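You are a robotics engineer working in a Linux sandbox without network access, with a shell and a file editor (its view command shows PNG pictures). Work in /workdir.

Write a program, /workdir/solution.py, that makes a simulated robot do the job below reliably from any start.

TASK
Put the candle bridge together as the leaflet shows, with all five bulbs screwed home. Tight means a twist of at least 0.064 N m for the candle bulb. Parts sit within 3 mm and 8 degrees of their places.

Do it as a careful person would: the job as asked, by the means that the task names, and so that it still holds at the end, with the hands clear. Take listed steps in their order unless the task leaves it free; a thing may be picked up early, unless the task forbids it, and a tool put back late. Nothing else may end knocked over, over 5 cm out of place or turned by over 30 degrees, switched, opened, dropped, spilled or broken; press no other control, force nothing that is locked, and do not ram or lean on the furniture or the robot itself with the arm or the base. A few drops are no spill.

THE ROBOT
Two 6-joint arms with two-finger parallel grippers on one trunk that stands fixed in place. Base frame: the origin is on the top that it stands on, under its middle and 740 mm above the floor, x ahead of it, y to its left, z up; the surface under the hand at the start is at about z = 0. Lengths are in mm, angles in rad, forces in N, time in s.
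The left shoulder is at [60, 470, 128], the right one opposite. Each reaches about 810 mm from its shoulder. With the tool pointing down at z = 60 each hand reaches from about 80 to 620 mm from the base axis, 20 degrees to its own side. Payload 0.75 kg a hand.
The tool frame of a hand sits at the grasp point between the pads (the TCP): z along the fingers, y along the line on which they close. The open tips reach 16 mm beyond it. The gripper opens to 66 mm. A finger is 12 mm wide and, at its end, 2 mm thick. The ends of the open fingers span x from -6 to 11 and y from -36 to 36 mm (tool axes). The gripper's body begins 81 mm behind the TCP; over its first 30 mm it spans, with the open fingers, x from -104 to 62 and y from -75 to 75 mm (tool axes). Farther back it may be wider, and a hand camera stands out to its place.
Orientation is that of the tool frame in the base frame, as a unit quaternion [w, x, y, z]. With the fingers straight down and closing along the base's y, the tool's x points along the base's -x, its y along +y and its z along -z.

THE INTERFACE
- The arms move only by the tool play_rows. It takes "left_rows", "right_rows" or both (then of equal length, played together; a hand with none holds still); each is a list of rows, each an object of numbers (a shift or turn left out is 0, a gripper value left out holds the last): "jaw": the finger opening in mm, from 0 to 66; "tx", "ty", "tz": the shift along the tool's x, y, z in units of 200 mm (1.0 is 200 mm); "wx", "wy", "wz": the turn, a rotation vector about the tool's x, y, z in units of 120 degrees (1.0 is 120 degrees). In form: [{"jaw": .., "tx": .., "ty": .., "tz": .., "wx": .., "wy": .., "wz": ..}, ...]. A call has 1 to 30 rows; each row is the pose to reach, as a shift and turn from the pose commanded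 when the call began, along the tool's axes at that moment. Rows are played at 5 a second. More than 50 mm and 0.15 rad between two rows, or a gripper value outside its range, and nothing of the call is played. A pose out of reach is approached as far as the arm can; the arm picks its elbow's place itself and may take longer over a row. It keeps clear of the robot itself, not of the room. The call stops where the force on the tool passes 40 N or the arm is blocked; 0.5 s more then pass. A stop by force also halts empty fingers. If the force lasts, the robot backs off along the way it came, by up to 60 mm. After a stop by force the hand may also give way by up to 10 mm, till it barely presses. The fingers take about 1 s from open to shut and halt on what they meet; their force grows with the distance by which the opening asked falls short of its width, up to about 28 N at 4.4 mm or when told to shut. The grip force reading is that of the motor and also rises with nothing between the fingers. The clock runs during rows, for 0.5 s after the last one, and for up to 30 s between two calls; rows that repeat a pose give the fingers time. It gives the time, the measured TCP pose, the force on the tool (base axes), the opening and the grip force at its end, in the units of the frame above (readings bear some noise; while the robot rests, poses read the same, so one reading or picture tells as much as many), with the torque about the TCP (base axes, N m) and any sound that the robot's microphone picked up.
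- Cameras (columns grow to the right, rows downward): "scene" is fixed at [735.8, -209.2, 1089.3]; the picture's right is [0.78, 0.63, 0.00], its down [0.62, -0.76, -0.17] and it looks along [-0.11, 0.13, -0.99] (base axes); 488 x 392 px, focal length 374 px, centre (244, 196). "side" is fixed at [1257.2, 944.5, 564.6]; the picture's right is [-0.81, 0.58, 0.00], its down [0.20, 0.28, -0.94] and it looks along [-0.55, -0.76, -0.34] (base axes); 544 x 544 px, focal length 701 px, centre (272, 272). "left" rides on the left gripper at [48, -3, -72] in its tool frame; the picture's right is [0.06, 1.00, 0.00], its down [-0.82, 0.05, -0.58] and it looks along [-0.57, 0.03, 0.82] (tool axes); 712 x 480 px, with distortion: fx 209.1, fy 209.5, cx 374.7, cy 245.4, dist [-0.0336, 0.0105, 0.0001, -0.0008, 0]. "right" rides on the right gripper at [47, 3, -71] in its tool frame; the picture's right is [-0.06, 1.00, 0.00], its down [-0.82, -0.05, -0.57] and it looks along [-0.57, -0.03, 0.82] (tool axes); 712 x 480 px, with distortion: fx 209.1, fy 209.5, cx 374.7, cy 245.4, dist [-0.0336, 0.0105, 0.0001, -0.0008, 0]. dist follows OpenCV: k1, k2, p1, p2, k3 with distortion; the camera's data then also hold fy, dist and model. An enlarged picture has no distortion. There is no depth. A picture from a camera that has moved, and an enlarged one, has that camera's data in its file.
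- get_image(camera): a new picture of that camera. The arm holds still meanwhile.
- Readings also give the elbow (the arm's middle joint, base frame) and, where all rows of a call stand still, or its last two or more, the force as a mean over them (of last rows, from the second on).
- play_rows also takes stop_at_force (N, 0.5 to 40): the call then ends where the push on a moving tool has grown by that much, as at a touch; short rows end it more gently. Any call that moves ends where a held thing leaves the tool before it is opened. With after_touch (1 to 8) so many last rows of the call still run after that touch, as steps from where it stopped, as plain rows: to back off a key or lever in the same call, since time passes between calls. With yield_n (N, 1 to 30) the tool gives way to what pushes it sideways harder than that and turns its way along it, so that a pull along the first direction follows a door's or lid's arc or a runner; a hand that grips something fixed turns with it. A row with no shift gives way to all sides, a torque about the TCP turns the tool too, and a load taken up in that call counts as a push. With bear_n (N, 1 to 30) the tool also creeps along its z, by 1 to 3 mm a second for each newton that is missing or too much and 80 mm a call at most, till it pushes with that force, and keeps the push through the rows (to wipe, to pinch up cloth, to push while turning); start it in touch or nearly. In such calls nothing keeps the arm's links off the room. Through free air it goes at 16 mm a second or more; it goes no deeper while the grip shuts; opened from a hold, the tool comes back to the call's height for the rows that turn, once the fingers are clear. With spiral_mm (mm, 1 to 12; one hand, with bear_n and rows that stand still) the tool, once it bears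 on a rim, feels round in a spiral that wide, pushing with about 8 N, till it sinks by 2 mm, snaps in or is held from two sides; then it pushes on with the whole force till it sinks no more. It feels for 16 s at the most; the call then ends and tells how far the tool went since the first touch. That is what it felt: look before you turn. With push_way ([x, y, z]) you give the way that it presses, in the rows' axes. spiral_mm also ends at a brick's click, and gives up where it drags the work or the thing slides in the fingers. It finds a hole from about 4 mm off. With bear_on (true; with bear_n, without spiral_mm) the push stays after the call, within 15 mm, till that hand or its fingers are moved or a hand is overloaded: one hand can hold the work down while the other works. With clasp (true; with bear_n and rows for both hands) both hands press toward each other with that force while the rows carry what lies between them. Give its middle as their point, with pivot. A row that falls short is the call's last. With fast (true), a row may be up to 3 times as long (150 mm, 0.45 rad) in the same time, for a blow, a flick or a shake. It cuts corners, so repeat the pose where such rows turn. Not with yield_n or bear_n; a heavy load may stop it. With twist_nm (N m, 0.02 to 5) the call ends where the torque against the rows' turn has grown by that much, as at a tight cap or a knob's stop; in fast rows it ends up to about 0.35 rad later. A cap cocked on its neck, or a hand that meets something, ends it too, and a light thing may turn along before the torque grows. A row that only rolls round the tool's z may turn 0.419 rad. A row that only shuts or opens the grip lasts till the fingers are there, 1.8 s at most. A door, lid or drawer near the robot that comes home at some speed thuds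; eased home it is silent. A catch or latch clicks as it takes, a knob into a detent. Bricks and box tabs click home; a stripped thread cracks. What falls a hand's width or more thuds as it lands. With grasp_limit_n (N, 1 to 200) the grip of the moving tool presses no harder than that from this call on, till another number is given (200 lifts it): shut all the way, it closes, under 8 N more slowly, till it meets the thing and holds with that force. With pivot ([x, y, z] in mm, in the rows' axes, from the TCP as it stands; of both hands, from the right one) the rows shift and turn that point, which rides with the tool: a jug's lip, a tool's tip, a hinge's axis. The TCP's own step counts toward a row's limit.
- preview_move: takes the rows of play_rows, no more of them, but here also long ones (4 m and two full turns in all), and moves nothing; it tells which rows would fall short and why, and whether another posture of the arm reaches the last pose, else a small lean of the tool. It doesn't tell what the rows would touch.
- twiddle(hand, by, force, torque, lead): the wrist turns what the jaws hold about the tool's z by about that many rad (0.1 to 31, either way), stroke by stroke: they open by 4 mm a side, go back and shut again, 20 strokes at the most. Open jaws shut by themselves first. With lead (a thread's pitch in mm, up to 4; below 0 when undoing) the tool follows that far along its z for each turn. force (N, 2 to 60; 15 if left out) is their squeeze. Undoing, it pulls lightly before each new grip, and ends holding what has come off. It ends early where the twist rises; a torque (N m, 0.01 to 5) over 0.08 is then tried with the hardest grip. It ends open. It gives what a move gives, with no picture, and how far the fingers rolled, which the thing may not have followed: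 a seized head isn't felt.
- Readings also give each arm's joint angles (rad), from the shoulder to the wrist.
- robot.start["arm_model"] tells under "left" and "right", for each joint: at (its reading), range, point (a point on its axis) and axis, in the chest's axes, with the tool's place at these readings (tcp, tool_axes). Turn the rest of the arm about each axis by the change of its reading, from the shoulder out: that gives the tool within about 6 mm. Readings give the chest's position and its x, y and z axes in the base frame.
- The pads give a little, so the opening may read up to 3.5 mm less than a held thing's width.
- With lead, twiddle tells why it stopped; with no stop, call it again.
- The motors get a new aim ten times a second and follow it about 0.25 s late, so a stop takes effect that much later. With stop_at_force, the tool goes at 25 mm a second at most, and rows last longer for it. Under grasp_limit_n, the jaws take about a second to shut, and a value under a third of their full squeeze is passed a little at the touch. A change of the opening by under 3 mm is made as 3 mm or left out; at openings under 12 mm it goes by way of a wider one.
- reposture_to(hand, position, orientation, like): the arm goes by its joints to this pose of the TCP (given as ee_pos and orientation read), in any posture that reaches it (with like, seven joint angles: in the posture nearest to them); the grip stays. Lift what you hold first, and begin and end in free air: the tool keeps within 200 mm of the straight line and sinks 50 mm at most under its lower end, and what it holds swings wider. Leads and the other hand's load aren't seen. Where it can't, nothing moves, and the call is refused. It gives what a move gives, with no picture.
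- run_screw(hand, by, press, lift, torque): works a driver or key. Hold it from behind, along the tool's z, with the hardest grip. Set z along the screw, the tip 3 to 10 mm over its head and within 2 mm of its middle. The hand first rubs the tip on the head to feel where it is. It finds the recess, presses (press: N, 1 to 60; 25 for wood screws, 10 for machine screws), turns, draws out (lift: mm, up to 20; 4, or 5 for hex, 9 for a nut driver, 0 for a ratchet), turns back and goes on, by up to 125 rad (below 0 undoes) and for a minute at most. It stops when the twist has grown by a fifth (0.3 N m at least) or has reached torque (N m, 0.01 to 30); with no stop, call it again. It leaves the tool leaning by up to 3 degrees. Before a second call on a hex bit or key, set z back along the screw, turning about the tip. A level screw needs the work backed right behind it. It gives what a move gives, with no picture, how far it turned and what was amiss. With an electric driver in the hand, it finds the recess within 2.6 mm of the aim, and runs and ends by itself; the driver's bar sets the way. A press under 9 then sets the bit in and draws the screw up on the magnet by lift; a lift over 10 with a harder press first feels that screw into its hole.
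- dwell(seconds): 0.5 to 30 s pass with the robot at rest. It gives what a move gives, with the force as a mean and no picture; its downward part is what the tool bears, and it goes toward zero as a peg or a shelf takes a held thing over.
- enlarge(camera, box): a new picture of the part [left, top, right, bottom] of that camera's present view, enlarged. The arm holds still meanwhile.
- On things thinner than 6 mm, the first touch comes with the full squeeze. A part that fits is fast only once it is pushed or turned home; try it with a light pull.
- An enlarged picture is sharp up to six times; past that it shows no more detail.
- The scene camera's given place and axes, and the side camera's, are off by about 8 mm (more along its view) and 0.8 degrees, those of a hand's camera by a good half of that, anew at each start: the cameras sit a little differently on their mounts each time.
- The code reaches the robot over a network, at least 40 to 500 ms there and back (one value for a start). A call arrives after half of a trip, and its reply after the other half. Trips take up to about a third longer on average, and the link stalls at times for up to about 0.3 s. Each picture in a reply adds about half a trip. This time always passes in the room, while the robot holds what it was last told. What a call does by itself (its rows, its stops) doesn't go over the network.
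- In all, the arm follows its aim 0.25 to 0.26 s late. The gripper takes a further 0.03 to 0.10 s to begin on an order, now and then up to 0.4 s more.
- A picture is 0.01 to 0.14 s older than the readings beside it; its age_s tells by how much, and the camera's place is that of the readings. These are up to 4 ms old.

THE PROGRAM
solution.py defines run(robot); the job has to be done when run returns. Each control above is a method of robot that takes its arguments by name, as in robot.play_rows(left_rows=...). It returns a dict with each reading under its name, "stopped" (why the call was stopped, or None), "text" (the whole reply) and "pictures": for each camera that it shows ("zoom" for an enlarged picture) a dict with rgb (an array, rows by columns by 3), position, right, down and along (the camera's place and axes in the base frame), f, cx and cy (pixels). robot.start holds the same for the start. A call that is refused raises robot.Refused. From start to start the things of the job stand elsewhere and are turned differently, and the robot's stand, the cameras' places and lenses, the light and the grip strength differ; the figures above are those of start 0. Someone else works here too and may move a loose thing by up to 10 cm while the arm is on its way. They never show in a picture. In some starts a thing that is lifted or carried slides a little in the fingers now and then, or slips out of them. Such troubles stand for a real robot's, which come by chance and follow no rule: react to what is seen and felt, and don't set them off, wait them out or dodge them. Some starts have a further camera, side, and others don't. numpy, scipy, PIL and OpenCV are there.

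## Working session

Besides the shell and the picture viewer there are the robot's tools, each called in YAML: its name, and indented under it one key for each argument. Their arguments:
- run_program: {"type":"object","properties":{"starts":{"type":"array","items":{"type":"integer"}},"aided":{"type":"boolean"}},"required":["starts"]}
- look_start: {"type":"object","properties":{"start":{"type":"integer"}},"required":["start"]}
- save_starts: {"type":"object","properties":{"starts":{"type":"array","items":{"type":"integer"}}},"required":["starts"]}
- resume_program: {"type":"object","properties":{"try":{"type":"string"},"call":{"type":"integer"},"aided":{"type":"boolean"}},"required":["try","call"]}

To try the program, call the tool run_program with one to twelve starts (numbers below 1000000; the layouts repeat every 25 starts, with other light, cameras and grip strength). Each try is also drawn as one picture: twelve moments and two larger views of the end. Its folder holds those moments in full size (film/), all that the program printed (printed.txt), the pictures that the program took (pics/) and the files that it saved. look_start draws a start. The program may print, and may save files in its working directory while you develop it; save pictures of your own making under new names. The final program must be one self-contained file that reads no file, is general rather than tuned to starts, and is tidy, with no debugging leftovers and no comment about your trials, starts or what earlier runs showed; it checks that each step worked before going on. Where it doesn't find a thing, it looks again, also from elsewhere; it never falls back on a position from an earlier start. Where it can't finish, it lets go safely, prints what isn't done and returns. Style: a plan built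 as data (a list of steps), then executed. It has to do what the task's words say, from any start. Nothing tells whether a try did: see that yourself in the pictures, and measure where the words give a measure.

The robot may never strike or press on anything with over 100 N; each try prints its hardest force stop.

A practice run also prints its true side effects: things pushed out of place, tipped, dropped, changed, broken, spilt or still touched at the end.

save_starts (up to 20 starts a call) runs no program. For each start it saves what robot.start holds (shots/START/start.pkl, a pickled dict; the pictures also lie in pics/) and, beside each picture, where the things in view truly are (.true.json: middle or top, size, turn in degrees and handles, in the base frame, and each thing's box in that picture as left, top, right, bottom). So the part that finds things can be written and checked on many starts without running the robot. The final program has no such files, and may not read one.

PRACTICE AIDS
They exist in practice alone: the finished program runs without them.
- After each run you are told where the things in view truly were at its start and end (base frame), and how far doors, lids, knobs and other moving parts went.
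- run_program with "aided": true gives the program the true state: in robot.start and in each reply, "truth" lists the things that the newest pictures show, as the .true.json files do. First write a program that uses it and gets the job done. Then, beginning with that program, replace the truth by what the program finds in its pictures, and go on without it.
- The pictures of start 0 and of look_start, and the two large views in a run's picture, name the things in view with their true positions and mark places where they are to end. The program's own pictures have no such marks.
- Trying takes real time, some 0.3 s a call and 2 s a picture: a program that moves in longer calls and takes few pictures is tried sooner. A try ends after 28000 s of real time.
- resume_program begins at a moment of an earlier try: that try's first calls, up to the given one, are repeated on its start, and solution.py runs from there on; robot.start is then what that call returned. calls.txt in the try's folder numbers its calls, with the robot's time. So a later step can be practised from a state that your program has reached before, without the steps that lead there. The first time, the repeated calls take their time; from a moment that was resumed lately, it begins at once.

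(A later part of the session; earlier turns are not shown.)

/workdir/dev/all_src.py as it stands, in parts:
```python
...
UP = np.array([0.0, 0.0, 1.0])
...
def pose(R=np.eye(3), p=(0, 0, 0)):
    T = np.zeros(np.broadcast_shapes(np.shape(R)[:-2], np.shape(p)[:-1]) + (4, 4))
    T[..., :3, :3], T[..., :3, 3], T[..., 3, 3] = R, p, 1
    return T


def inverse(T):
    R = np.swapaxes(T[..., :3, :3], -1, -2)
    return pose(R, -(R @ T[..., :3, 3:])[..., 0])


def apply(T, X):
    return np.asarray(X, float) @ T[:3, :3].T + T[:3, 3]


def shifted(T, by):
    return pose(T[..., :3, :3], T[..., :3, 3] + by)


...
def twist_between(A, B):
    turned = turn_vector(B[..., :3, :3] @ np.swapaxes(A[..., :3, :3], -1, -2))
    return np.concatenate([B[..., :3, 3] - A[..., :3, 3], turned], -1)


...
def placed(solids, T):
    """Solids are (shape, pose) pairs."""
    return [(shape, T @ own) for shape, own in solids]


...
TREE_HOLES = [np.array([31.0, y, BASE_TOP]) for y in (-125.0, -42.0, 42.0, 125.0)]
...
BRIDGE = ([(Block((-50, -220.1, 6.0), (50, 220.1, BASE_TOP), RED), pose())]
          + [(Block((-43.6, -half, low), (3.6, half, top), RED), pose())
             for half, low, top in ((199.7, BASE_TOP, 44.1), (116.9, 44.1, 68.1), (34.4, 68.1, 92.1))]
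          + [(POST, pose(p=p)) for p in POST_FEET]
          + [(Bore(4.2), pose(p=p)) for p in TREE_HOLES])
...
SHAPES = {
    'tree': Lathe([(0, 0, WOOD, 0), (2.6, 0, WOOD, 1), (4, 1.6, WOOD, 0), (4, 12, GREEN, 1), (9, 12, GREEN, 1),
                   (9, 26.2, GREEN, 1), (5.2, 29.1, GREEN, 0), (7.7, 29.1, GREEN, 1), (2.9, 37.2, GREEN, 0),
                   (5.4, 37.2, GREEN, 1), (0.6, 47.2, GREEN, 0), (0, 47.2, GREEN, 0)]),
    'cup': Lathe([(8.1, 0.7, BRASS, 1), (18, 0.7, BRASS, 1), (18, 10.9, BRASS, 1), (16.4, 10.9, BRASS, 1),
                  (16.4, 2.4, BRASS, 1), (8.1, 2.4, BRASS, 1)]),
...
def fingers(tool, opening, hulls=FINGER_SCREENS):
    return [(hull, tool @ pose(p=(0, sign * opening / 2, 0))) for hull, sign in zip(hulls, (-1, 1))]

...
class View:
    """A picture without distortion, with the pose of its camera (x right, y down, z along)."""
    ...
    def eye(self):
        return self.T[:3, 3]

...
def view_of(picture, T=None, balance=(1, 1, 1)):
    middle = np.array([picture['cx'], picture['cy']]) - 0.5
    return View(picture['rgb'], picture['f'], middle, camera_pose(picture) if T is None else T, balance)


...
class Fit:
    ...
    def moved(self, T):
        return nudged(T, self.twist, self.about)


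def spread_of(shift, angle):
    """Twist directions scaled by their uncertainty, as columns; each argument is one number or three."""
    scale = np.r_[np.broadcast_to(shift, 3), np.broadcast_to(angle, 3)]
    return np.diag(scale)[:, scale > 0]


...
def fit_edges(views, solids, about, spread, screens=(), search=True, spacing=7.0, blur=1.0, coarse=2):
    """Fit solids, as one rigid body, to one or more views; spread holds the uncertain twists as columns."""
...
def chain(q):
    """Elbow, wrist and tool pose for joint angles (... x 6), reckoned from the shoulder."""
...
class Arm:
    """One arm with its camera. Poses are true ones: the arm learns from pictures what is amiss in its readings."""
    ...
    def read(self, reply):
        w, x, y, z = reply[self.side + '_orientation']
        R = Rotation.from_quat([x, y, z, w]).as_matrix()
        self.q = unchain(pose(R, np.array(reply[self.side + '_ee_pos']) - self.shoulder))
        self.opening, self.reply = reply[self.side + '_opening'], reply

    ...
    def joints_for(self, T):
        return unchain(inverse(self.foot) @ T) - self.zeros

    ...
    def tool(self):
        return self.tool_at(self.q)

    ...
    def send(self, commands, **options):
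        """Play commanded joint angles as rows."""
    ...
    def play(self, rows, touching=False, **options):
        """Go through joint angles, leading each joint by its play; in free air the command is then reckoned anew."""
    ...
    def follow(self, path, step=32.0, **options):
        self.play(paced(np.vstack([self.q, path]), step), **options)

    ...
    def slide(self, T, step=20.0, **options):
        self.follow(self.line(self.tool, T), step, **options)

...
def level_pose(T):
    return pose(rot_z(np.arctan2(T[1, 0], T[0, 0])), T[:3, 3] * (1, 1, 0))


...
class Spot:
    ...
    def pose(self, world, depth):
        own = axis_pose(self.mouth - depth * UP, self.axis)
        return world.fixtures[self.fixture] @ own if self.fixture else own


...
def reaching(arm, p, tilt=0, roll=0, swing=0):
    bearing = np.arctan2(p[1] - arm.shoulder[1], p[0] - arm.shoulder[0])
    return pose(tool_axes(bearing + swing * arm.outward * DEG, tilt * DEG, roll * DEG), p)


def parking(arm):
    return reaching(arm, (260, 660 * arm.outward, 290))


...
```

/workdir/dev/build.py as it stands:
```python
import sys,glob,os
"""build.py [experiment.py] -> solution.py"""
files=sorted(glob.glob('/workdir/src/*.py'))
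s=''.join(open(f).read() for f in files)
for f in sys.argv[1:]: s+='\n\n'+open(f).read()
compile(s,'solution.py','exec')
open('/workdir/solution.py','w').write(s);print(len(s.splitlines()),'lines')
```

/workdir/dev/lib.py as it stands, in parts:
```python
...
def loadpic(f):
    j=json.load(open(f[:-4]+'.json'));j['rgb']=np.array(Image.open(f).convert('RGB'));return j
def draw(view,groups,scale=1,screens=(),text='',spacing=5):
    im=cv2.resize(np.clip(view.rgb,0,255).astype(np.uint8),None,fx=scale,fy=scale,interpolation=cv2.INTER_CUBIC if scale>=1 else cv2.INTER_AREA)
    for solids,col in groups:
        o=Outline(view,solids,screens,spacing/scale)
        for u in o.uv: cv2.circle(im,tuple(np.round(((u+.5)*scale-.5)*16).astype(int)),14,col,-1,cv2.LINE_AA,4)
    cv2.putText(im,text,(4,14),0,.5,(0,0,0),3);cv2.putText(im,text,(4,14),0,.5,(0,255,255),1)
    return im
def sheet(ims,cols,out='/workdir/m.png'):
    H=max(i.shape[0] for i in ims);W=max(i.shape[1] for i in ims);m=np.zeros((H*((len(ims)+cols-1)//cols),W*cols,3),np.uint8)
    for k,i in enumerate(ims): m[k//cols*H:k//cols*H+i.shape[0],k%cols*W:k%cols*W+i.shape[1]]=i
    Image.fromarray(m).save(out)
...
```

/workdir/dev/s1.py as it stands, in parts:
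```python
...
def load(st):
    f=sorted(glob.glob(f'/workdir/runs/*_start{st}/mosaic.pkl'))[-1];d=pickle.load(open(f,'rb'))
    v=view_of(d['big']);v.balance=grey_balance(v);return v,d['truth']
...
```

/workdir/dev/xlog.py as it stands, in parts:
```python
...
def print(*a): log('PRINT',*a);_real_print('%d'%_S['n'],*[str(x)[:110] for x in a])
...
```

```bash
cd /workdir; grep -v "^ *[0-9]* *[0-9]*      [a-z]" runs/018_start3/log.txt | cut -c1-150 | sed -n 17,130p
```

```text
  48  104 CAL right [-18.5   0.7   0.5  58.7   0.5 -42.4   6.   -2.1  -5.9  -7.5  10.1  -2.1   4.   -7.1   0.3   4.    1.8] [100.8 101.6  97.7]
  48  104 TAKE left tree [422.7 286.2  31.6] tilt0 h24/55 jaw32 > bridge[ 31 -42] 4.6 cpu12
  51  115     update [('tree', [487, 286, 31], 0, 0.67), ('tree', [423, 286, 31], 0, 0.62)]
  51  115     pinpoint tree n70 f0.81 l0.76 [ 0.  -0.3 -0. ] 0.7 [423.6 286.   31.6] tilt0
  53  118     pinpoint tree n166 f0.84 l0.83 [-0.5  0.6  0.4] 0.2 [423.  286.5  32. ] tilt0
  55  121     settle [ 0.8 -0.4  1. ] calls 2
  56  122     settle [ 0.6 -0.4  0.3] calls 1
  57  123   grip 0 16.7 Tq [0.0, -0.02, 0.1] F [0.9, -1.7, 2.3]
  59  125     check_grip tree n181 f0.72 l0.66 [ 0.1 -0.3 -0.7] 1.0
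  60  126   grip 0 16.7 Tq [-0.02, -0.06, 0.04] F [-1.2, -0.5, -3.7]
  60  126 INSERT tree bridge[ 31 -42] h25/56 jaw32 q [-0.6  1.   0.8 -1.   1.2  1.7]
  62  130     check_grip tree n127 f0.79 l0.74 [-0.  -0.   0.1] 0.2
  62  130     bridge n1092 f0.69 l0.54 [0.2 1.2 0.9] [ 0.5 -0.7 -0.2]
  64  133     check_grip tree n127 f0.72 l0.66 [-0.  -0.1 -0. ] 0.1
  64  133     bridge n586 f0.80 l0.68 [-0.7  0.3 -0.2] [ 0.9 -1.6 -0.1]
  65  135     settle [ 0.3 -0.4 -0.2] calls 1
  67  136     check_grip tree n121 f0.70 l0.62 [-0.  -0.1 -0. ] 0.3
  69  138     check_grip tree n127 f0.72 l0.65 [ 0.1  0.1 -0. ] 0.1
  69  138     bridge n513 f0.80 l0.64 [-0.6  0.8  0.9] [ 0.7 -1.8 -0.1]
  75  144     settle [-0.1  0.1  0.2] calls 6
  77  146     check_grip tree n123 f0.71 l0.64 [-0.1 -0.1  0. ] 0.3
  79  147     check_grip tree n127 f0.71 l0.66 [0.1 0.1 0. ] 0.2
  79  147     bridge n557 f0.79 l0.65 [-0.6  0.5  0.6] [ 0.8 -1.7 -0. ]
  83  152     settle [ 0.1  0.5 -0.2] calls 4
  85  154     check_grip tree n122 f0.70 l0.65 [-0.1 -0.1  0. ] 0.6
  87  155     check_grip tree n128 f0.71 l0.59 [ 0.  0. -0.] 0.4
  87  155     bridge n521 f0.79 l0.65 [-0.6  0.6  0.7] [ 0.7 -1.7 -0.1]
  91  159     settle [-0.1  0.1 -0.2] calls 4
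  93  161     check_grip tree n122 f0.73 l0.66 [-0.  -0.1 -0. ] 0.3
  95  163     check_grip tree n129 f0.72 l0.64 [0.  0.1 0. ] 0.3
  95  163     bridge n572 f0.79 l0.65 [-0.6  0.3  0.6] [ 0.8 -1.5 -0. ]
  99  167     settle [0.  0.1 0.6] calls 4
 101  169     check_grip tree n123 f0.72 l0.65 [-0.1 -0.1  0. ] 0.5
 103  170     check_grip tree n127 f0.71 l0.66 [ 0.1  0.1 -0. ] 0.4
 103  170     bridge n535 f0.79 l0.67 [-0.4  0.9  1.6] [ 0.7 -1.8 -0. ]
 107  174     settle [-0.1 -0.3  0.5] calls 4
 109  176     check_grip tree n123 f0.70 l0.62 [-0.  -0.2  0. ] 0.4
 110  177   let go, foot off rest [-0.6 -1.7  8.7] F [-3.4, 2.5, 2.2]
 110  177   before opening Tq [-0.06, 0.02, -0.11] F [-3.4, 2.5, 2.2]
 111  179   grip 32 32.0 Tq [-0.07, -0.04, 0.02] F [-8.9, 6.5, -0.3]
 113  181     bridge n1128 f0.73 l0.61 [-0.7 -0.7 -0.1] [ 0.2 -0.1  0.1]
 113  181     check_seats tree n88 f0.79 l0.68 [ 0.  -0.2 -0.3] 1.3
 113  181 TAKE left tree [599.7 210.5  23.7] tilt2 h20/45 jaw32 > bridge[31 42] 2.6 cpu17
 115  187     update [('tree', [598, 211, 23], 0, 0.61), ('tree', [540, 214, 23], 0, 0.5)]
 115  187     pinpoint tree n80 f0.80 l0.61 [ 0.4 -0.2 -0.5] 0.4 [599.  211.   23.1] tilt0
 117  189     pinpoint tree n178 f0.83 l0.75 [0.4 0.3 0.5] 0.2 [599.4 211.3  23.6] tilt0
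 120  193     settle [-0.2  0.1 -1.1] calls 3
 122  195     settle [-0.1  0.5 -0.1] calls 2
 123  197   grip 0 16.3 Tq [-0.02, 0.01, -0.07] F [-5.6, 1.9, 1.0]
 125  198     check_grip tree n153 f0.72 l0.65 [-0.7 -0.6 -0.2] 0.2
 126  200   grip 0 16.3 Tq [0.0, -0.07, 0.02] F [1.1, 0.5, -3.0]
 126  200 INSERT tree bridge[31 42] h19/45 jaw32 q [-0.6  0.9  1.  -0.8  1.4  1.8]
 128  203     check_grip tree n97 f0.75 l0.66 [-0.1 -0.2 -0.1] 0.6
 128  203     bridge n726 f0.70 l0.54 [-0.1 -0.4  1. ] [ 0.8 -1.2 -0.1]
 130  205     check_grip tree n109 f0.77 l0.72 [0.  0.1 0.1] 0.5
 130  205     bridge n461 f0.83 l0.63 [-0.3  1.   1.4] [ 0.9 -2.4 -0. ]
 131  207     settle [-0.2 -0.4  0.3] calls 1
 133  209     check_grip tree n101 f0.76 l0.73 [-0.  -0.1  0. ] 0.4
 134  210   let go, foot off rest [-1.9 -2.7  4. ] F [-0.6, -0.2, 2.7]
 134  210   before opening Tq [-0.04, 0.07, -0.02] F [-0.6, -0.2, 2.7]
 135  211   grip 32 32.3 Tq [-0.07, 0.01, -0.01] F [0.4, -0.7, 2.2]
 137  214     bridge n842 f0.74 l0.30 [-1.3 -2.3  1.5] [ 0.4 -1.9  0.2]
 137  214     check_seats tree n79 f0.80 l0.70 [ 0.1  0.7 -1.2] 2.3
 137  214 TAKE left tree [540.5 214.7  23.6] tilt0 h20/24 jaw32 > bridge[-20   0] 5.1 cpu20
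 139  220     update [('tree', [541, 214, 23], 0, 0.68)]
 139  220     pinpoint tree n72 f0.78 l0.65 [ 0.   0.1 -0.2] 0.8 [541.7 214.5  23.4] tilt0
 141  222     pinpoint tree n168 f0.80 l0.69 [-0.2  0.1  0.4] 0.3 [541.5 214.6  23.8] tilt0
 143  225     settle [ 0.8 -0.1  1. ] calls 2
 147  228     settle [-0.   0.5 -1.5] calls 4
 148  230   grip 0 16.7 Tq [-0.02, -0.02, -0.04] F [5.8, -1.8, 0.0]
 150  232     check_grip tree n144 f0.72 l0.66 [ 0.   0.3 -0.5] 0.1
 151  233   grip 0 16.7 Tq [-0.06, -0.06, 0.02] F [0.4, -0.6, -3.8]
 151  233 INSERT tree bridge[-20   0] h19/24 jaw32 q [-0.9  0.5  1.1  0.   1.1  0. ]
 153  237     check_grip tree n101 f0.69 l0.56 [ 0.3 -0.3 -0.4] 0.3
 153  237     bridge n635 f0.78 l0.75 [-1.8 -0.7 -0.9] [ 0.1 -0.  -0. ]
 155  240     check_grip tree n101 f0.72 l0.59 [-0.1  0.1  0.2] 0.2
 155  240     bridge n690 f0.73 l0.69 [-0.1 -0.1 -0.3] [0.1 0.  0.1]
 165  249     settle [-1.1  1.1 -2. ] calls 10
 167  251     check_grip tree n93 f0.72 l0.54 [-0.2  0.1  0.1] 0.4
 168  252   let go, foot off rest [ 1.3 -1.  -0.3] F [6.7, -7.9, 2.6]
 168  252   before opening Tq [0.06, 0.08, -0.02] F [6.7, -7.9, 2.6]
 169  253   grip 32 31.6 Tq [-0.04, 0.08, 0.04] F [5.4, -7.5, 1.3]
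 171  255     bridge n697 f0.73 l0.69 [-0.2 -0.  -0.2] [ 0.  -0.1 -0. ]
 171  255     check_seats tree n86 f0.82 l0.79 [ 0.9 -0.4 -0.1] 0.7
 171  255 TAKE right tree [412.7   4.2 169.4] tilt0 h20/35 jaw32 > bridge[  31 -125] 2.3 cpu23
 174  269     update []
 174  269 PRINT a tree is not where it was
 190  275 SURVEY {'bridge': ([433.0, 6.0], 5.3), 'rack': ([518.0, -338.0], 0.1), 'stand': ([519.0, 321.0], -0.2), 'leaflet': ([291.0, -30.0], 3.7), 'e
 190  275 TAKE right tree [328.5  33.   23.4] tilt15 h24/35r13 jaw32 > bridge[  31 -125] 3.0 cpu28
 193  292     update []
 193  292 PRINT a tree is not where it was
 210  301 SURVEY {'bridge': ([433.0, 6.0], 5.3), 'rack': ([518.0, -338.0], 0.1), 'stand': ([519.0, 321.0], -0.2), 'leaflet': ([291.0, -30.0], 3.7), 'e
 210  301 TAKE right tree [328.5  33.   23.4] tilt15 h24/35r13 jaw32 > bridge[  31 -125] 3.0 cpu32
 213  317     update []
 213  317 PRINT a tree is not where it was
 230  325 SURVEY {'bridge': ([433.0, 6.0], 5.3), 'rack': ([518.0, -338.0], 0.1), 'stand': ([519.0, 321.0], -0.2), 'leaflet': ([291.0, -30.0], 3.7), 'e
 230  325 TAKE right tree [328.7  32.8  23.5] tilt14 h24/35r11 jaw32 > bridge[  31 -125] 2.9 cpu36
 233  341     update []
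 233  341 PRINT a tree is not where it was
 250  349 SURVEY {'bridge': ([433.0, 6.0], 5.3), 'rack': ([518.0, -338.0], 0.1), 'stand': ([519.0, 321.0], -0.2), 'leaflet': ([291.0, -30.0], 3.7), 'e
 250  349 TAKE right tree [329.   33.   23.6] tilt12 h24/35r11 jaw32 > bridge[  31 -125] 3.1 cpu41
 253  366     update []
 253  366 PRINT a tree is not where it was
 270  374 SURVEY {'bridge': ([433.0, 6.0], 5.3), 'rack': ([518.0, -338.0], 0.1), 'stand': ([519.0, 321.0], -0.2), 'leaflet': ([291.0, -30.0], 3.7), 'e
 270  374 TAKE right tree [328.7  32.8  23.5] tilt14 h24/35r11 jaw32 > bridge[  31 -125] 2.9 cpu45
 273  390     update []
 273  390 PRINT a tree is not where it was
 290  398 SURVEY {'bridge': ([433.0, 6.0], 5.3), 'rack': ([518.0, -338.0], 0.1), 'stand': ([519.0, 321.0], -0.2), 'leaflet': ([291.0, -30.0], 3.7), 'e
 290  398 TAKE right tree [329.   33.   23.6] tilt12 h24/35r11 jaw32 > bridge[  31 -125] 3.1 cpu49
 293  414     update []
 293  414 PRINT a tree is not where it was
 310  423 SURVEY {'bridge': ([433.0, 6.0], 5.3), 'rack': ([518.0, -338.0], 0.1), 'stand': ([519.0, 321.0], -0.2), 'leaflet': ([291.0, -30.0], 3.7), 'e
 310  423 TAKE right tree [328.7  32.8  23.5] tilt14 h24/35r11 jaw32 > bridge[  31 -125] 2.9 cpu53
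 313  438     update []
```

```bash
cd /workdir/dev; ls ../runs/018_start3/pics | head -30 | tr '\n' ' '; cat > show.py <<'E'
"""show.py run n1 n2 ... [cols] : overlays of logged fits"""
from lib import *
run=sys.argv[1];ns=[int(x) for x in sys.argv[2:] if x.isdigit()];opts=[x for x in sys.argv[2:] if not x.isdigit()]
V=pickle.load(open('../runs/%s/views.pkl'%run,'rb'));ims=[]
scale=float(next((o[2:] for o in opts if o.startswith('s=')),1));cols=int(next((o[2:] for o in opts if o.startswith('c=')),2))
for n in ns:
    f=[x for x in glob.glob('../runs/%s/pics/*.png'%run) if int(os.path.basename(x).split('_')[0])==n][0];p=loadpic(f)
    recs=[v for v in V if v['n']==n];groups=[];view=view_of(p,recs[0]['T'] if recs else None);screens=[]
    for v in recs:
        if v['tag']=='bridge': groups=[g for g in groups if g[1]!=(0,255,255)]+[(placed(BRIDGE,v['pose']),(0,255,255))];screens=fingers(v['tool'],v['opening'])
        elif v['tag']=='update': groups+=[([(SHAPES[k],T)],(0,0,255)) for k,T in v['parts']]
        else: groups.append(([(SHAPES[v['kind']],v['pose'])],(255,0,255)))
    ims.append(draw(view,[] if 'raw' in opts else groups,scale,screens,'%d %s'%(n,' '.join(sorted({v['tag'] for v in recs}))),7))
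sheet(ims,cols)
E
python3 show.py 018_start3 62 64 130 137
```

```text
000_left.json 000_left.png 000_right.json 000_right.png 000_scene.json 000_scene.png 000_side.json 000_side.png 005_scene.json 005_scene.png 006_zoom.json 006_zoom.png 007_zoom.json 007_zoom.png 008_zoom.json 008_zoom.png 009_zoom.json 009_zoom.png 010_zoom.json 010_zoom.png 011_zoom.json 011_zoom.png 012_zoom.json 012_zoom.png 013_zoom.json 013_zoom.png 014_zoom.json 014_zoom.png 015_zoom.json 015_zoom.png Traceback (most recent call last):
  File "/workdir/dev/show.py", line 7, in <module>
    f=[x for x in glob.glob('../runs/%s/pics/*.png'%run) if int(os.path.basename(x).split('_')[0])==n][0];p=loadpic(f)
      ~~~~~~~~~~~~~~~~~~~~~~~~~~~~~~~~~~~~~~~~~~~~~~~~~~~~~~~~~~~~~~~~~~~~~~~~~~~~~~~~~~~~~~~~~~~~~~~~^^^
IndexError: list index out of range
```

```bash
cd /workdir; ls runs/018_start3/pics | grep png | sed 's/_zoom.png//' | tr '\n' ' ' | cut -c1-900; echo; sed -n 55,70p runs/018_start3/calls.txt; du -sh runs/018_start3 runs; df -h /workdir | tail -1
```

```text
000_left.png 000_right.png 000_scene.png 000_side.png 005_scene.png 006 007 008 009 010 011 012 013 014 015 016 017 018 019 022 024 027 031 033 036 039 044 046 049 053 056 059 062 066 069 076 079 082 085 087 096 098 105 107 114 116 123 125 132 136 139 141 150 153 155 159 163 166 168 178 181 183 196 200 204 206_scene.png 207 208 209 210 211 212 213 214 215 216 217 218 219 220 224 227_scene.png 228 229 230 231 232 233 234 235 236 237 238 239 240 241 245 248_scene.png 249 250 251 252 253 254 255 256 257 258 259 260 261 262 265 269_scene.png 270 271 272 273 274 275 276 277 278 279 280 281 282 283 286 290_scene.png 291 292 293 294 295 296 297 298 299 300 301 302 303 304 307 311_scene.png 312 313 314 315 316 317 318 319 320 321 322 323 324 325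 328 332_scene.png 333 334 335 336 337 338 339 340 341 342 343 344 345 346 349 353_scene.png 354 355 356 357 358 359 360 361 362 363 364 365 366 367 370 

55 121.0 s play_rows
56 122.1 s play_rows
57 123.6 s play_rows
58 125.5 s play_rows
59 125.7 s enlarge
60 126.8 s play_rows
61 130.6 s play_rows
62 130.8 s enlarge
63 133.8 s play_rows
64 134.0 s enlarge
65 135.3 s play_rows
66 136.9 s play_rows
67 137.1 s enlarge
68 138.7 s play_rows
69 138.9 s enlarge
70 140.1 s play_rows
76M	runs/018_start3
995M	runs
/dev/vda        252G  2.7G   79G   4% /
```

```bash
cd /workdir/dev; python3 - <<'E'
s=open('show.py').read()
s=s.replace("for n in ns:\n    f=[x for x in glob.glob('../runs/%s/pics/*.png'%run) if int(os.path.basename(x).split('_')[0])==n][0];p=loadpic(f)","P=picmap(run)\nfor n in ns:\n    p=loadpic(P[n])")
open('show.py','w').write(s)
open('lib.py','a').write('''
def picmap(run):
    calls=[int(l.split()[0]) for l in open('/workdir/runs/%s/calls.txt'%run) if l.strip() and l.split()[-1] in('enlarge','get_image')]
    files=sorted((f for f in glob.glob('/workdir/runs/%s/pics/*.png'%run) if not os.path.basename(f).startswith('000_')),key=lambda f:int(os.path.basename(f).split('_')[0]))
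    return dict(zip(calls[-len(files):] if len(calls)>len(files) else calls,files))
''')
E
python3 show.py 018_start3 62 64 130 137
```

```text
(no output)
```

View /workdir/m.png

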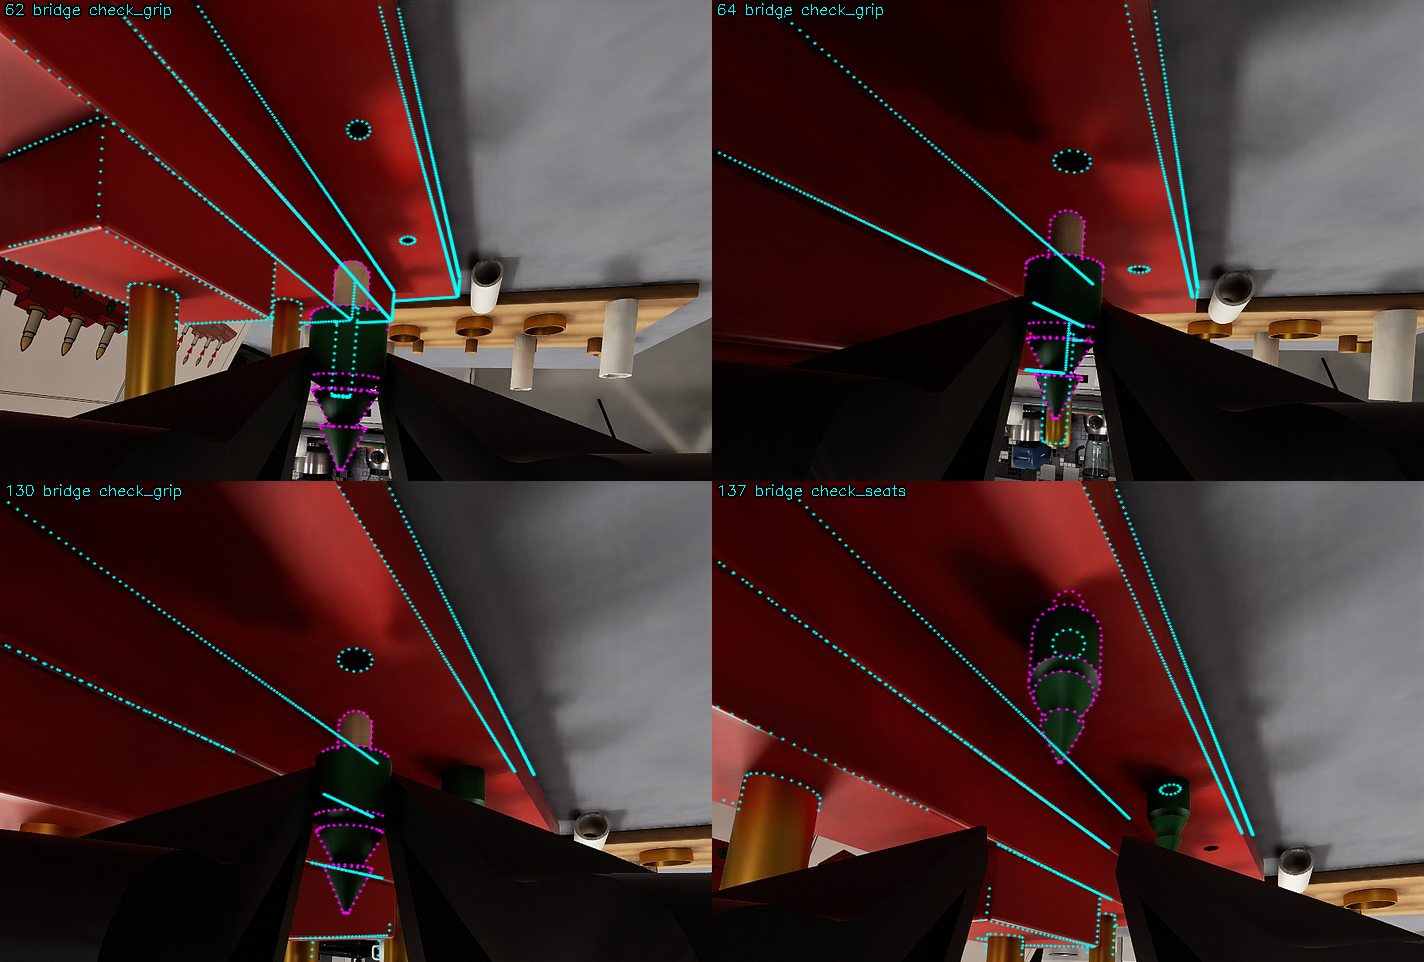

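```bash
cd /workdir/dev; cat > x10.py <<'E'
import pickle
np.set_printoptions(precision=1,suppress=True,linewidth=200)
def jac(q):
    T=chain(q)[2];return np.moveaxis(twist_between(T,chain(q+1e-4*np.eye(6))[2])/1e-4,0,1)
_read=Arm.read
def fused(self,reply):
    _read(self,reply)
    j=np.array(reply[self.side+'_joint angles'])[[0,1,3,4,5,6]]*([-1,1,1,-1,1,-1] if self.side=='left' else 1)
    J=jac(self.q)/np.array([.05]*3+[.0007]*3)[:,None]
    self.q=self.q+np.linalg.solve(J.T@J+np.eye(6)/.0007**2,(j-self.q)/.0007**2)
def run(robot):
    global PLAY
    arms={s:Arm(robot,s) for s in('left','right')};P0=PLAY.copy();P1=np.array([4.6,12,9,3,3.5,5.6])/1000
    for s in arms: arms[s].follow(arms[s].joints_for(parking(arms[s]))[None])
    R={}
    for side,p,tilt,roll,sw in (('left',(424,92,230),12,0,0),('left',(440,300,150),0,60,0),('right',(475,-33,200),45,0,0),('right',(424,-170,210),35,90,20)):
        a=arms[side];T=reaching(a,p,tilt,roll,sw)
        a.follow(a.joints_for(shifted(T,60*UP))[None]);print(side,a.q)
        for name in ('old','new','inc','inc1','fixw'):
            PLAY=P0 if name=='old' else P1;Arm.read=_read if name=='old' else fused
            a.slide(shifted(T,18*UP));a.slide(shifted(T,8*UP));a.slide(shifted(T,4*UP));extra=np.zeros(3);E=[];last0=0
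            for k in range(12):
                z0=a.tool[2,3];goal=np.r_[T[:2,3],z0-2]
                if name in('old','new'): a.slide(pose(T[:3,:3],goal+extra),4,touching=True)
                elif name=='fixw':
                    dq=np.r_[np.linalg.solve(jac(a.q)[:3,:3],goal+extra-a.tool[:3,3]),0,0,0];a.play(np.array([a.q+dq/2,a.q+dq]),touching=True)
                else:
                    d=(goal-a.tool[:3,3])*(.7,.7,1);dq=np.linalg.solve(jac(a.q),np.r_[d,0,0,0]);c=a.command+dq
                    if abs(dq[0])>.0005: c[0]=a.q[0]+dq[0]+(PLAY[0]*np.sign(dq[0]))+last0
                    a.send(np.linspace(a.command,c,3 if name=='inc' else 2)[1:])
                m=a.tool[:3,3]-goal;extra=np.clip(extra-.4*m,-4,4);E.append(m)
            E=np.array(E);R.setdefault(name,[]).append(E);print(' ',name,'lat',np.hypot(E[:,0],E[:,1]),'z',E[:,2].round().astype(int))
        a.follow(a.joints_for(shifted(T,60*UP))[None])
        if p[1]==300: a.follow(a.joints_for(parking(a))[None])
    for n in R: E=np.vstack([e[2:] for e in R[n]]);print(n,'%.2f %.2f'%(np.sqrt((E[:,:2]**2).sum(1).mean()),np.sqrt((E[:,2]**2).mean())))
E
python3 build.py x10.py
```

```text
2248 lines
```

run_program:
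  starts: [0]

```text
start 0: the program ran to its end; ended at 426 s after 311 calls; force stops 0; side effects: none; picture: runs/023_start0/film.png
truly, at the start (base frame, mm): candle bridge middle [460.0, 0.0, 79.0], turned 90.0 degrees; drip cup middle [662.0, -250.0, 15.0], turned 31.0 degrees; candle sleeve middle [343.0, -444.0, 10.0], turned 150.0 degrees; drip cup middle [584.0, -248.0, 14.0], turned 147.0 degrees; candle sleeve middle [579.0, -375.0, 42.0], turned 90.0 degrees; drip cup middle [515.0, -300.0, 18.0], turned 90.0 degrees; candle sleeve middle [480.0, -230.0, 28.0], turned -3.0 degrees; drip cup middle [423.0, -284.0, 18.0], turned -152.0 degrees; candle sleeve middle [423.0, -350.0, 42.0], turned 176.0 degrees; drip cup middle [309.0, -228.0, 6.0], turned -8.0 degrees; candle sleeve middle [314.0, -366.0, 30.0], turned 178.0 degrees; wooden tree middle [582.0, 207.0, 24.0], turned 65.0 degrees; wooden tree middle [561.0, 294.0, 32.0], turned 88.0 degrees; wooden tree middle [532.0, 209.0, 9.0], turned -2.0 degrees; wooden tree middle [601.0, 244.0, 24.0], turned -101.0 degrees; candle bulb middle [642.0, 209.0, 9.0], turned 1.0 degrees
truly, at the end (base frame, mm): candle bridge middle [460.0, 0.0, 79.0], turned 90.0 degrees; drip cup middle [662.0, -250.0, 15.0], turned 31.0 degrees; candle sleeve middle [343.0, -444.0, 10.0], turned 150.0 degrees; drip cup middle [584.0, -248.0, 14.0], turned 147.0 degrees; candle sleeve middle [579.0, -375.0, 42.0], turned 90.0 degrees; drip cup middle [515.0, -300.0, 18.0], turned 90.0 degrees; candle sleeve middle [480.0, -230.0, 28.0], turned -3.0 degrees; drip cup middle [423.0, -284.0, 18.0], turned -152.0 degrees; candle sleeve middle [423.0, -350.0, 42.0], turned 176.0 degrees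; drip cup middle [309.0, -228.0, 6.0], turned -8.0 degrees; candle sleeve middle [314.0, -366.0, 30.0], turned 178.0 degrees; wooden tree middle [582.0, 207.0, 24.0], turned 65.0 degrees; wooden tree middle [561.0, 294.0, 32.0], turned 88.0 degrees; wooden tree middle [532.0, 209.0, 9.0], turned -2.0 degrees; wooden tree middle [601.0, 244.0, 24.0], turned -101.0 degrees; candle bulb middle [642.0, 209.0, 9.0], turned 1.0 degrees
left [-0.8  0.7  0.3 -0.   1.9 -0. ]
  old lat [0.4 0.6 0.8 1.2 1.1 1.3 0.7 1.4 0.7 0.6 1.3 0.8] z [-1  1  0  0  2 -2 -2  0  2 -2  2 -3]
  new lat [1.3 1.8 1.4 0.5 0.2 0.6 0.4 1.  1.4 0.9 0.8 1.6] z [ 0  0  1  1  1 -3 -2 -1  2  1 -1 -2]
  inc lat [0.9 0.5 0.3 0.3 0.2 0.4 0.6 0.4 0.2 0.7 1.3 0.8] z [ 1  1  0  0  0  1  0 -2  0  0  0  2]
  inc1 lat [0.7 1.1 1.1 1.5 1.3 1.1 1.4 0.6 0.8 0.7 0.8 0.8] z [ 0 -1  2 -1 -2 -2 -1 -4  0  0  0 -2]
  fixw lat [1.9 0.5 0.4 1.4 1.8 0.8 0.9 0.7 2.  2.  0.6 3.4] z [-3  1  2 -1  0  1  2 -2  1  1 -1 -1]
left [-0.4  0.2  1.4 -0.   1.6  1.1]
  old lat [0.4 0.4 0.7 0.4 0.5 0.4 0.7 0.9 0.9 1.  0.6 0.5] z [-1  0  0  0  0  1  0  0  0  1 -1  0]
  new lat [0.4 0.9 0.5 1.4 0.7 0.8 0.8 0.5 0.9 1.1 0.4 0.4] z [-1  0  0 -1  2  1 -3  1  1 -1  0  1]
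  inc lat [0.5 0.6 0.1 1.  0.6 0.3 1.4 0.3 0.2 0.8 0.6 0.5] z [-1  0  0  0  2 -1  1 -1  0  1 -1  1]
  inc1 lat [1.  0.5 0.2 0.4 0.5 0.5 0.8 0.4 0.8 0.5 0.2 0.3] z [ 1 -1  1  0 -1  0  0  0  0  0  0  0]
  fixw lat [0.9 2.  1.3 1.  0.8 1.  1.6 0.9 0.4 0.5 0.6 0.6] z [-1  1  2 -1 -1 -1 -1  1  0 -1  0 -1]
right [0.8 0.4 1.1 0.  0.8 0. ]
  old lat [2.1 1.9 1.2 1.  1.2 0.8 0.4 1.4 1.  1.  0.7 0.7] z [-1  0  2  3  1  2 -1  0 -1  1 -1  0]
  new lat [2.  1.  0.2 0.6 0.9 0.5 0.4 0.3 1.6 0.4 1.3 1.6] z [ 1  0  1  2  1  2  1  1 -1  0 -2 -1]
  inc lat [0.8 0.4 0.9 0.5 0.7 0.4 0.8 0.2 0.3 0.5 0.2 0.5] z [ 0 -1  1 -3  0  2  0 -1  0  0  1  0]
  inc1 lat [0.4 1.1 0.9 0.9 0.6 0.6 0.9 0.4 0.8 0.4 0.5 0.7] z [-5 -2  2  2  0  0 -1  1  0 -1  0  1]
  fixw lat [1.5 1.  0.2 0.9 0.2 1.1 1.8 1.2 1.3 1.3 0.5 0.6] z [-1  2  2 -1  0 -3  1  2 -2 -1 -1  0]
right [ 0.8  0.   1.5 -0.3  1.   2.1]
  old lat [1.3 0.7 0.9 0.3 0.5 0.2 1.2 0.2 0.5 0.4 1.6 0.3] z [ 0  1  0  0 -1 -3  0  1  1  1 -1 -1]
  new lat [1.1 1.1 1.2 1.1 0.4 0.6 0.4 0.4 0.6 1.6 0.5 0.9] z [ 0 -3  0 -1 -1  3  2  1 -2 -1  1  0]
  inc lat [0.4 1.8 0.8 0.7 0.5 0.3 0.3 0.2 0.1 0.2 0.4 0.2] z [-1  1 -1 -1  0  1  1  0  0 -1  0  0]
  inc1 lat [0.7 0.8 0.8 0.6 1.7 1.2 0.2 0.2 0.7 0.5 0.5 0.3] z [ 1  0  0  1 -1 -1  1  1 -1  0  1 -1]
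  fixw lat [0.8 0.7 0.7 0.6 0.6 0.2 0.3 2.8 1.  0.8 0.9 0.3] z [-1 -1 -2  1 -1  2 -1 -1  1  0  2 -2]
old 0.88 1.39
new 0.90 1.41
inc 0.59 0.98
inc1 0.79 1.14
fixw 1.21 1.36
```

```bash
cd /workdir/dev; cat > r4.py <<'E'
from lib import *
run='018_start3';V=pickle.load(open('../runs/%s/views.pkl'%run,'rb'));P=picmap(run)
B=[v for v in V if v['tag']=='bridge'];W=level_pose(B[13]['pose']);print(W[:3,3])
ims=[]
for n,h in((64,1),(130,2)):
    v=[v for v in B if v['n']==n][0];view=view_of(loadpic(P[n]),v['T'],v['balance']);g=[u for u in V if u['n']==n and u['tag']=='check_grip'][0]
    screens=fingers(v['tool'],v['opening'])+[(SHAPES['tree'],g['pose'])];at=apply(W,TREE_HOLES[h])
    print('eye',apply(inverse(W),view.eye),'tool',apply(inverse(W),v['tool'][:3,3]))
    T=W
    for s in(True,False):
        fit=fit_edges([view],placed(BRIDGE,T),at,spread_of((1.5,1.5,1),(.0005,.0005,.002)),screens,s);T=fit.moved(T)
    print(apply(T,TREE_HOLES[h])-at,fit.found,'free',apply(v['pose'],TREE_HOLES[h])-at)
    vv=View(np.uint8(255*(view.pixels/255.)**.5),view.f,view.middle,view.T)
    ims+=[draw(vv,[(placed(BRIDGE,T),(0,255,255))],1,screens,'level',20),draw(vv,[(placed(BRIDGE,v['pose']),(0,255,255))],1,screens,'free',20)]
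sheet(ims,2)
E
python3 r4.py
```

```text
[432.9    5.79  -0.  ]
eye [63.8  37.72 71.68] tool [ 32.74 -35.28  66.8 ]
[-0.05  0.83 -0.8 ] 0.7478361213638263 free [ 0.02  1.69 -0.17]
eye [ 79.76 111.1   86.25] tool [35.17 48.05 67.46]
[0.32 1.58 0.63] 0.6140378270046233 free [0.8  2.44 1.4 ]
```

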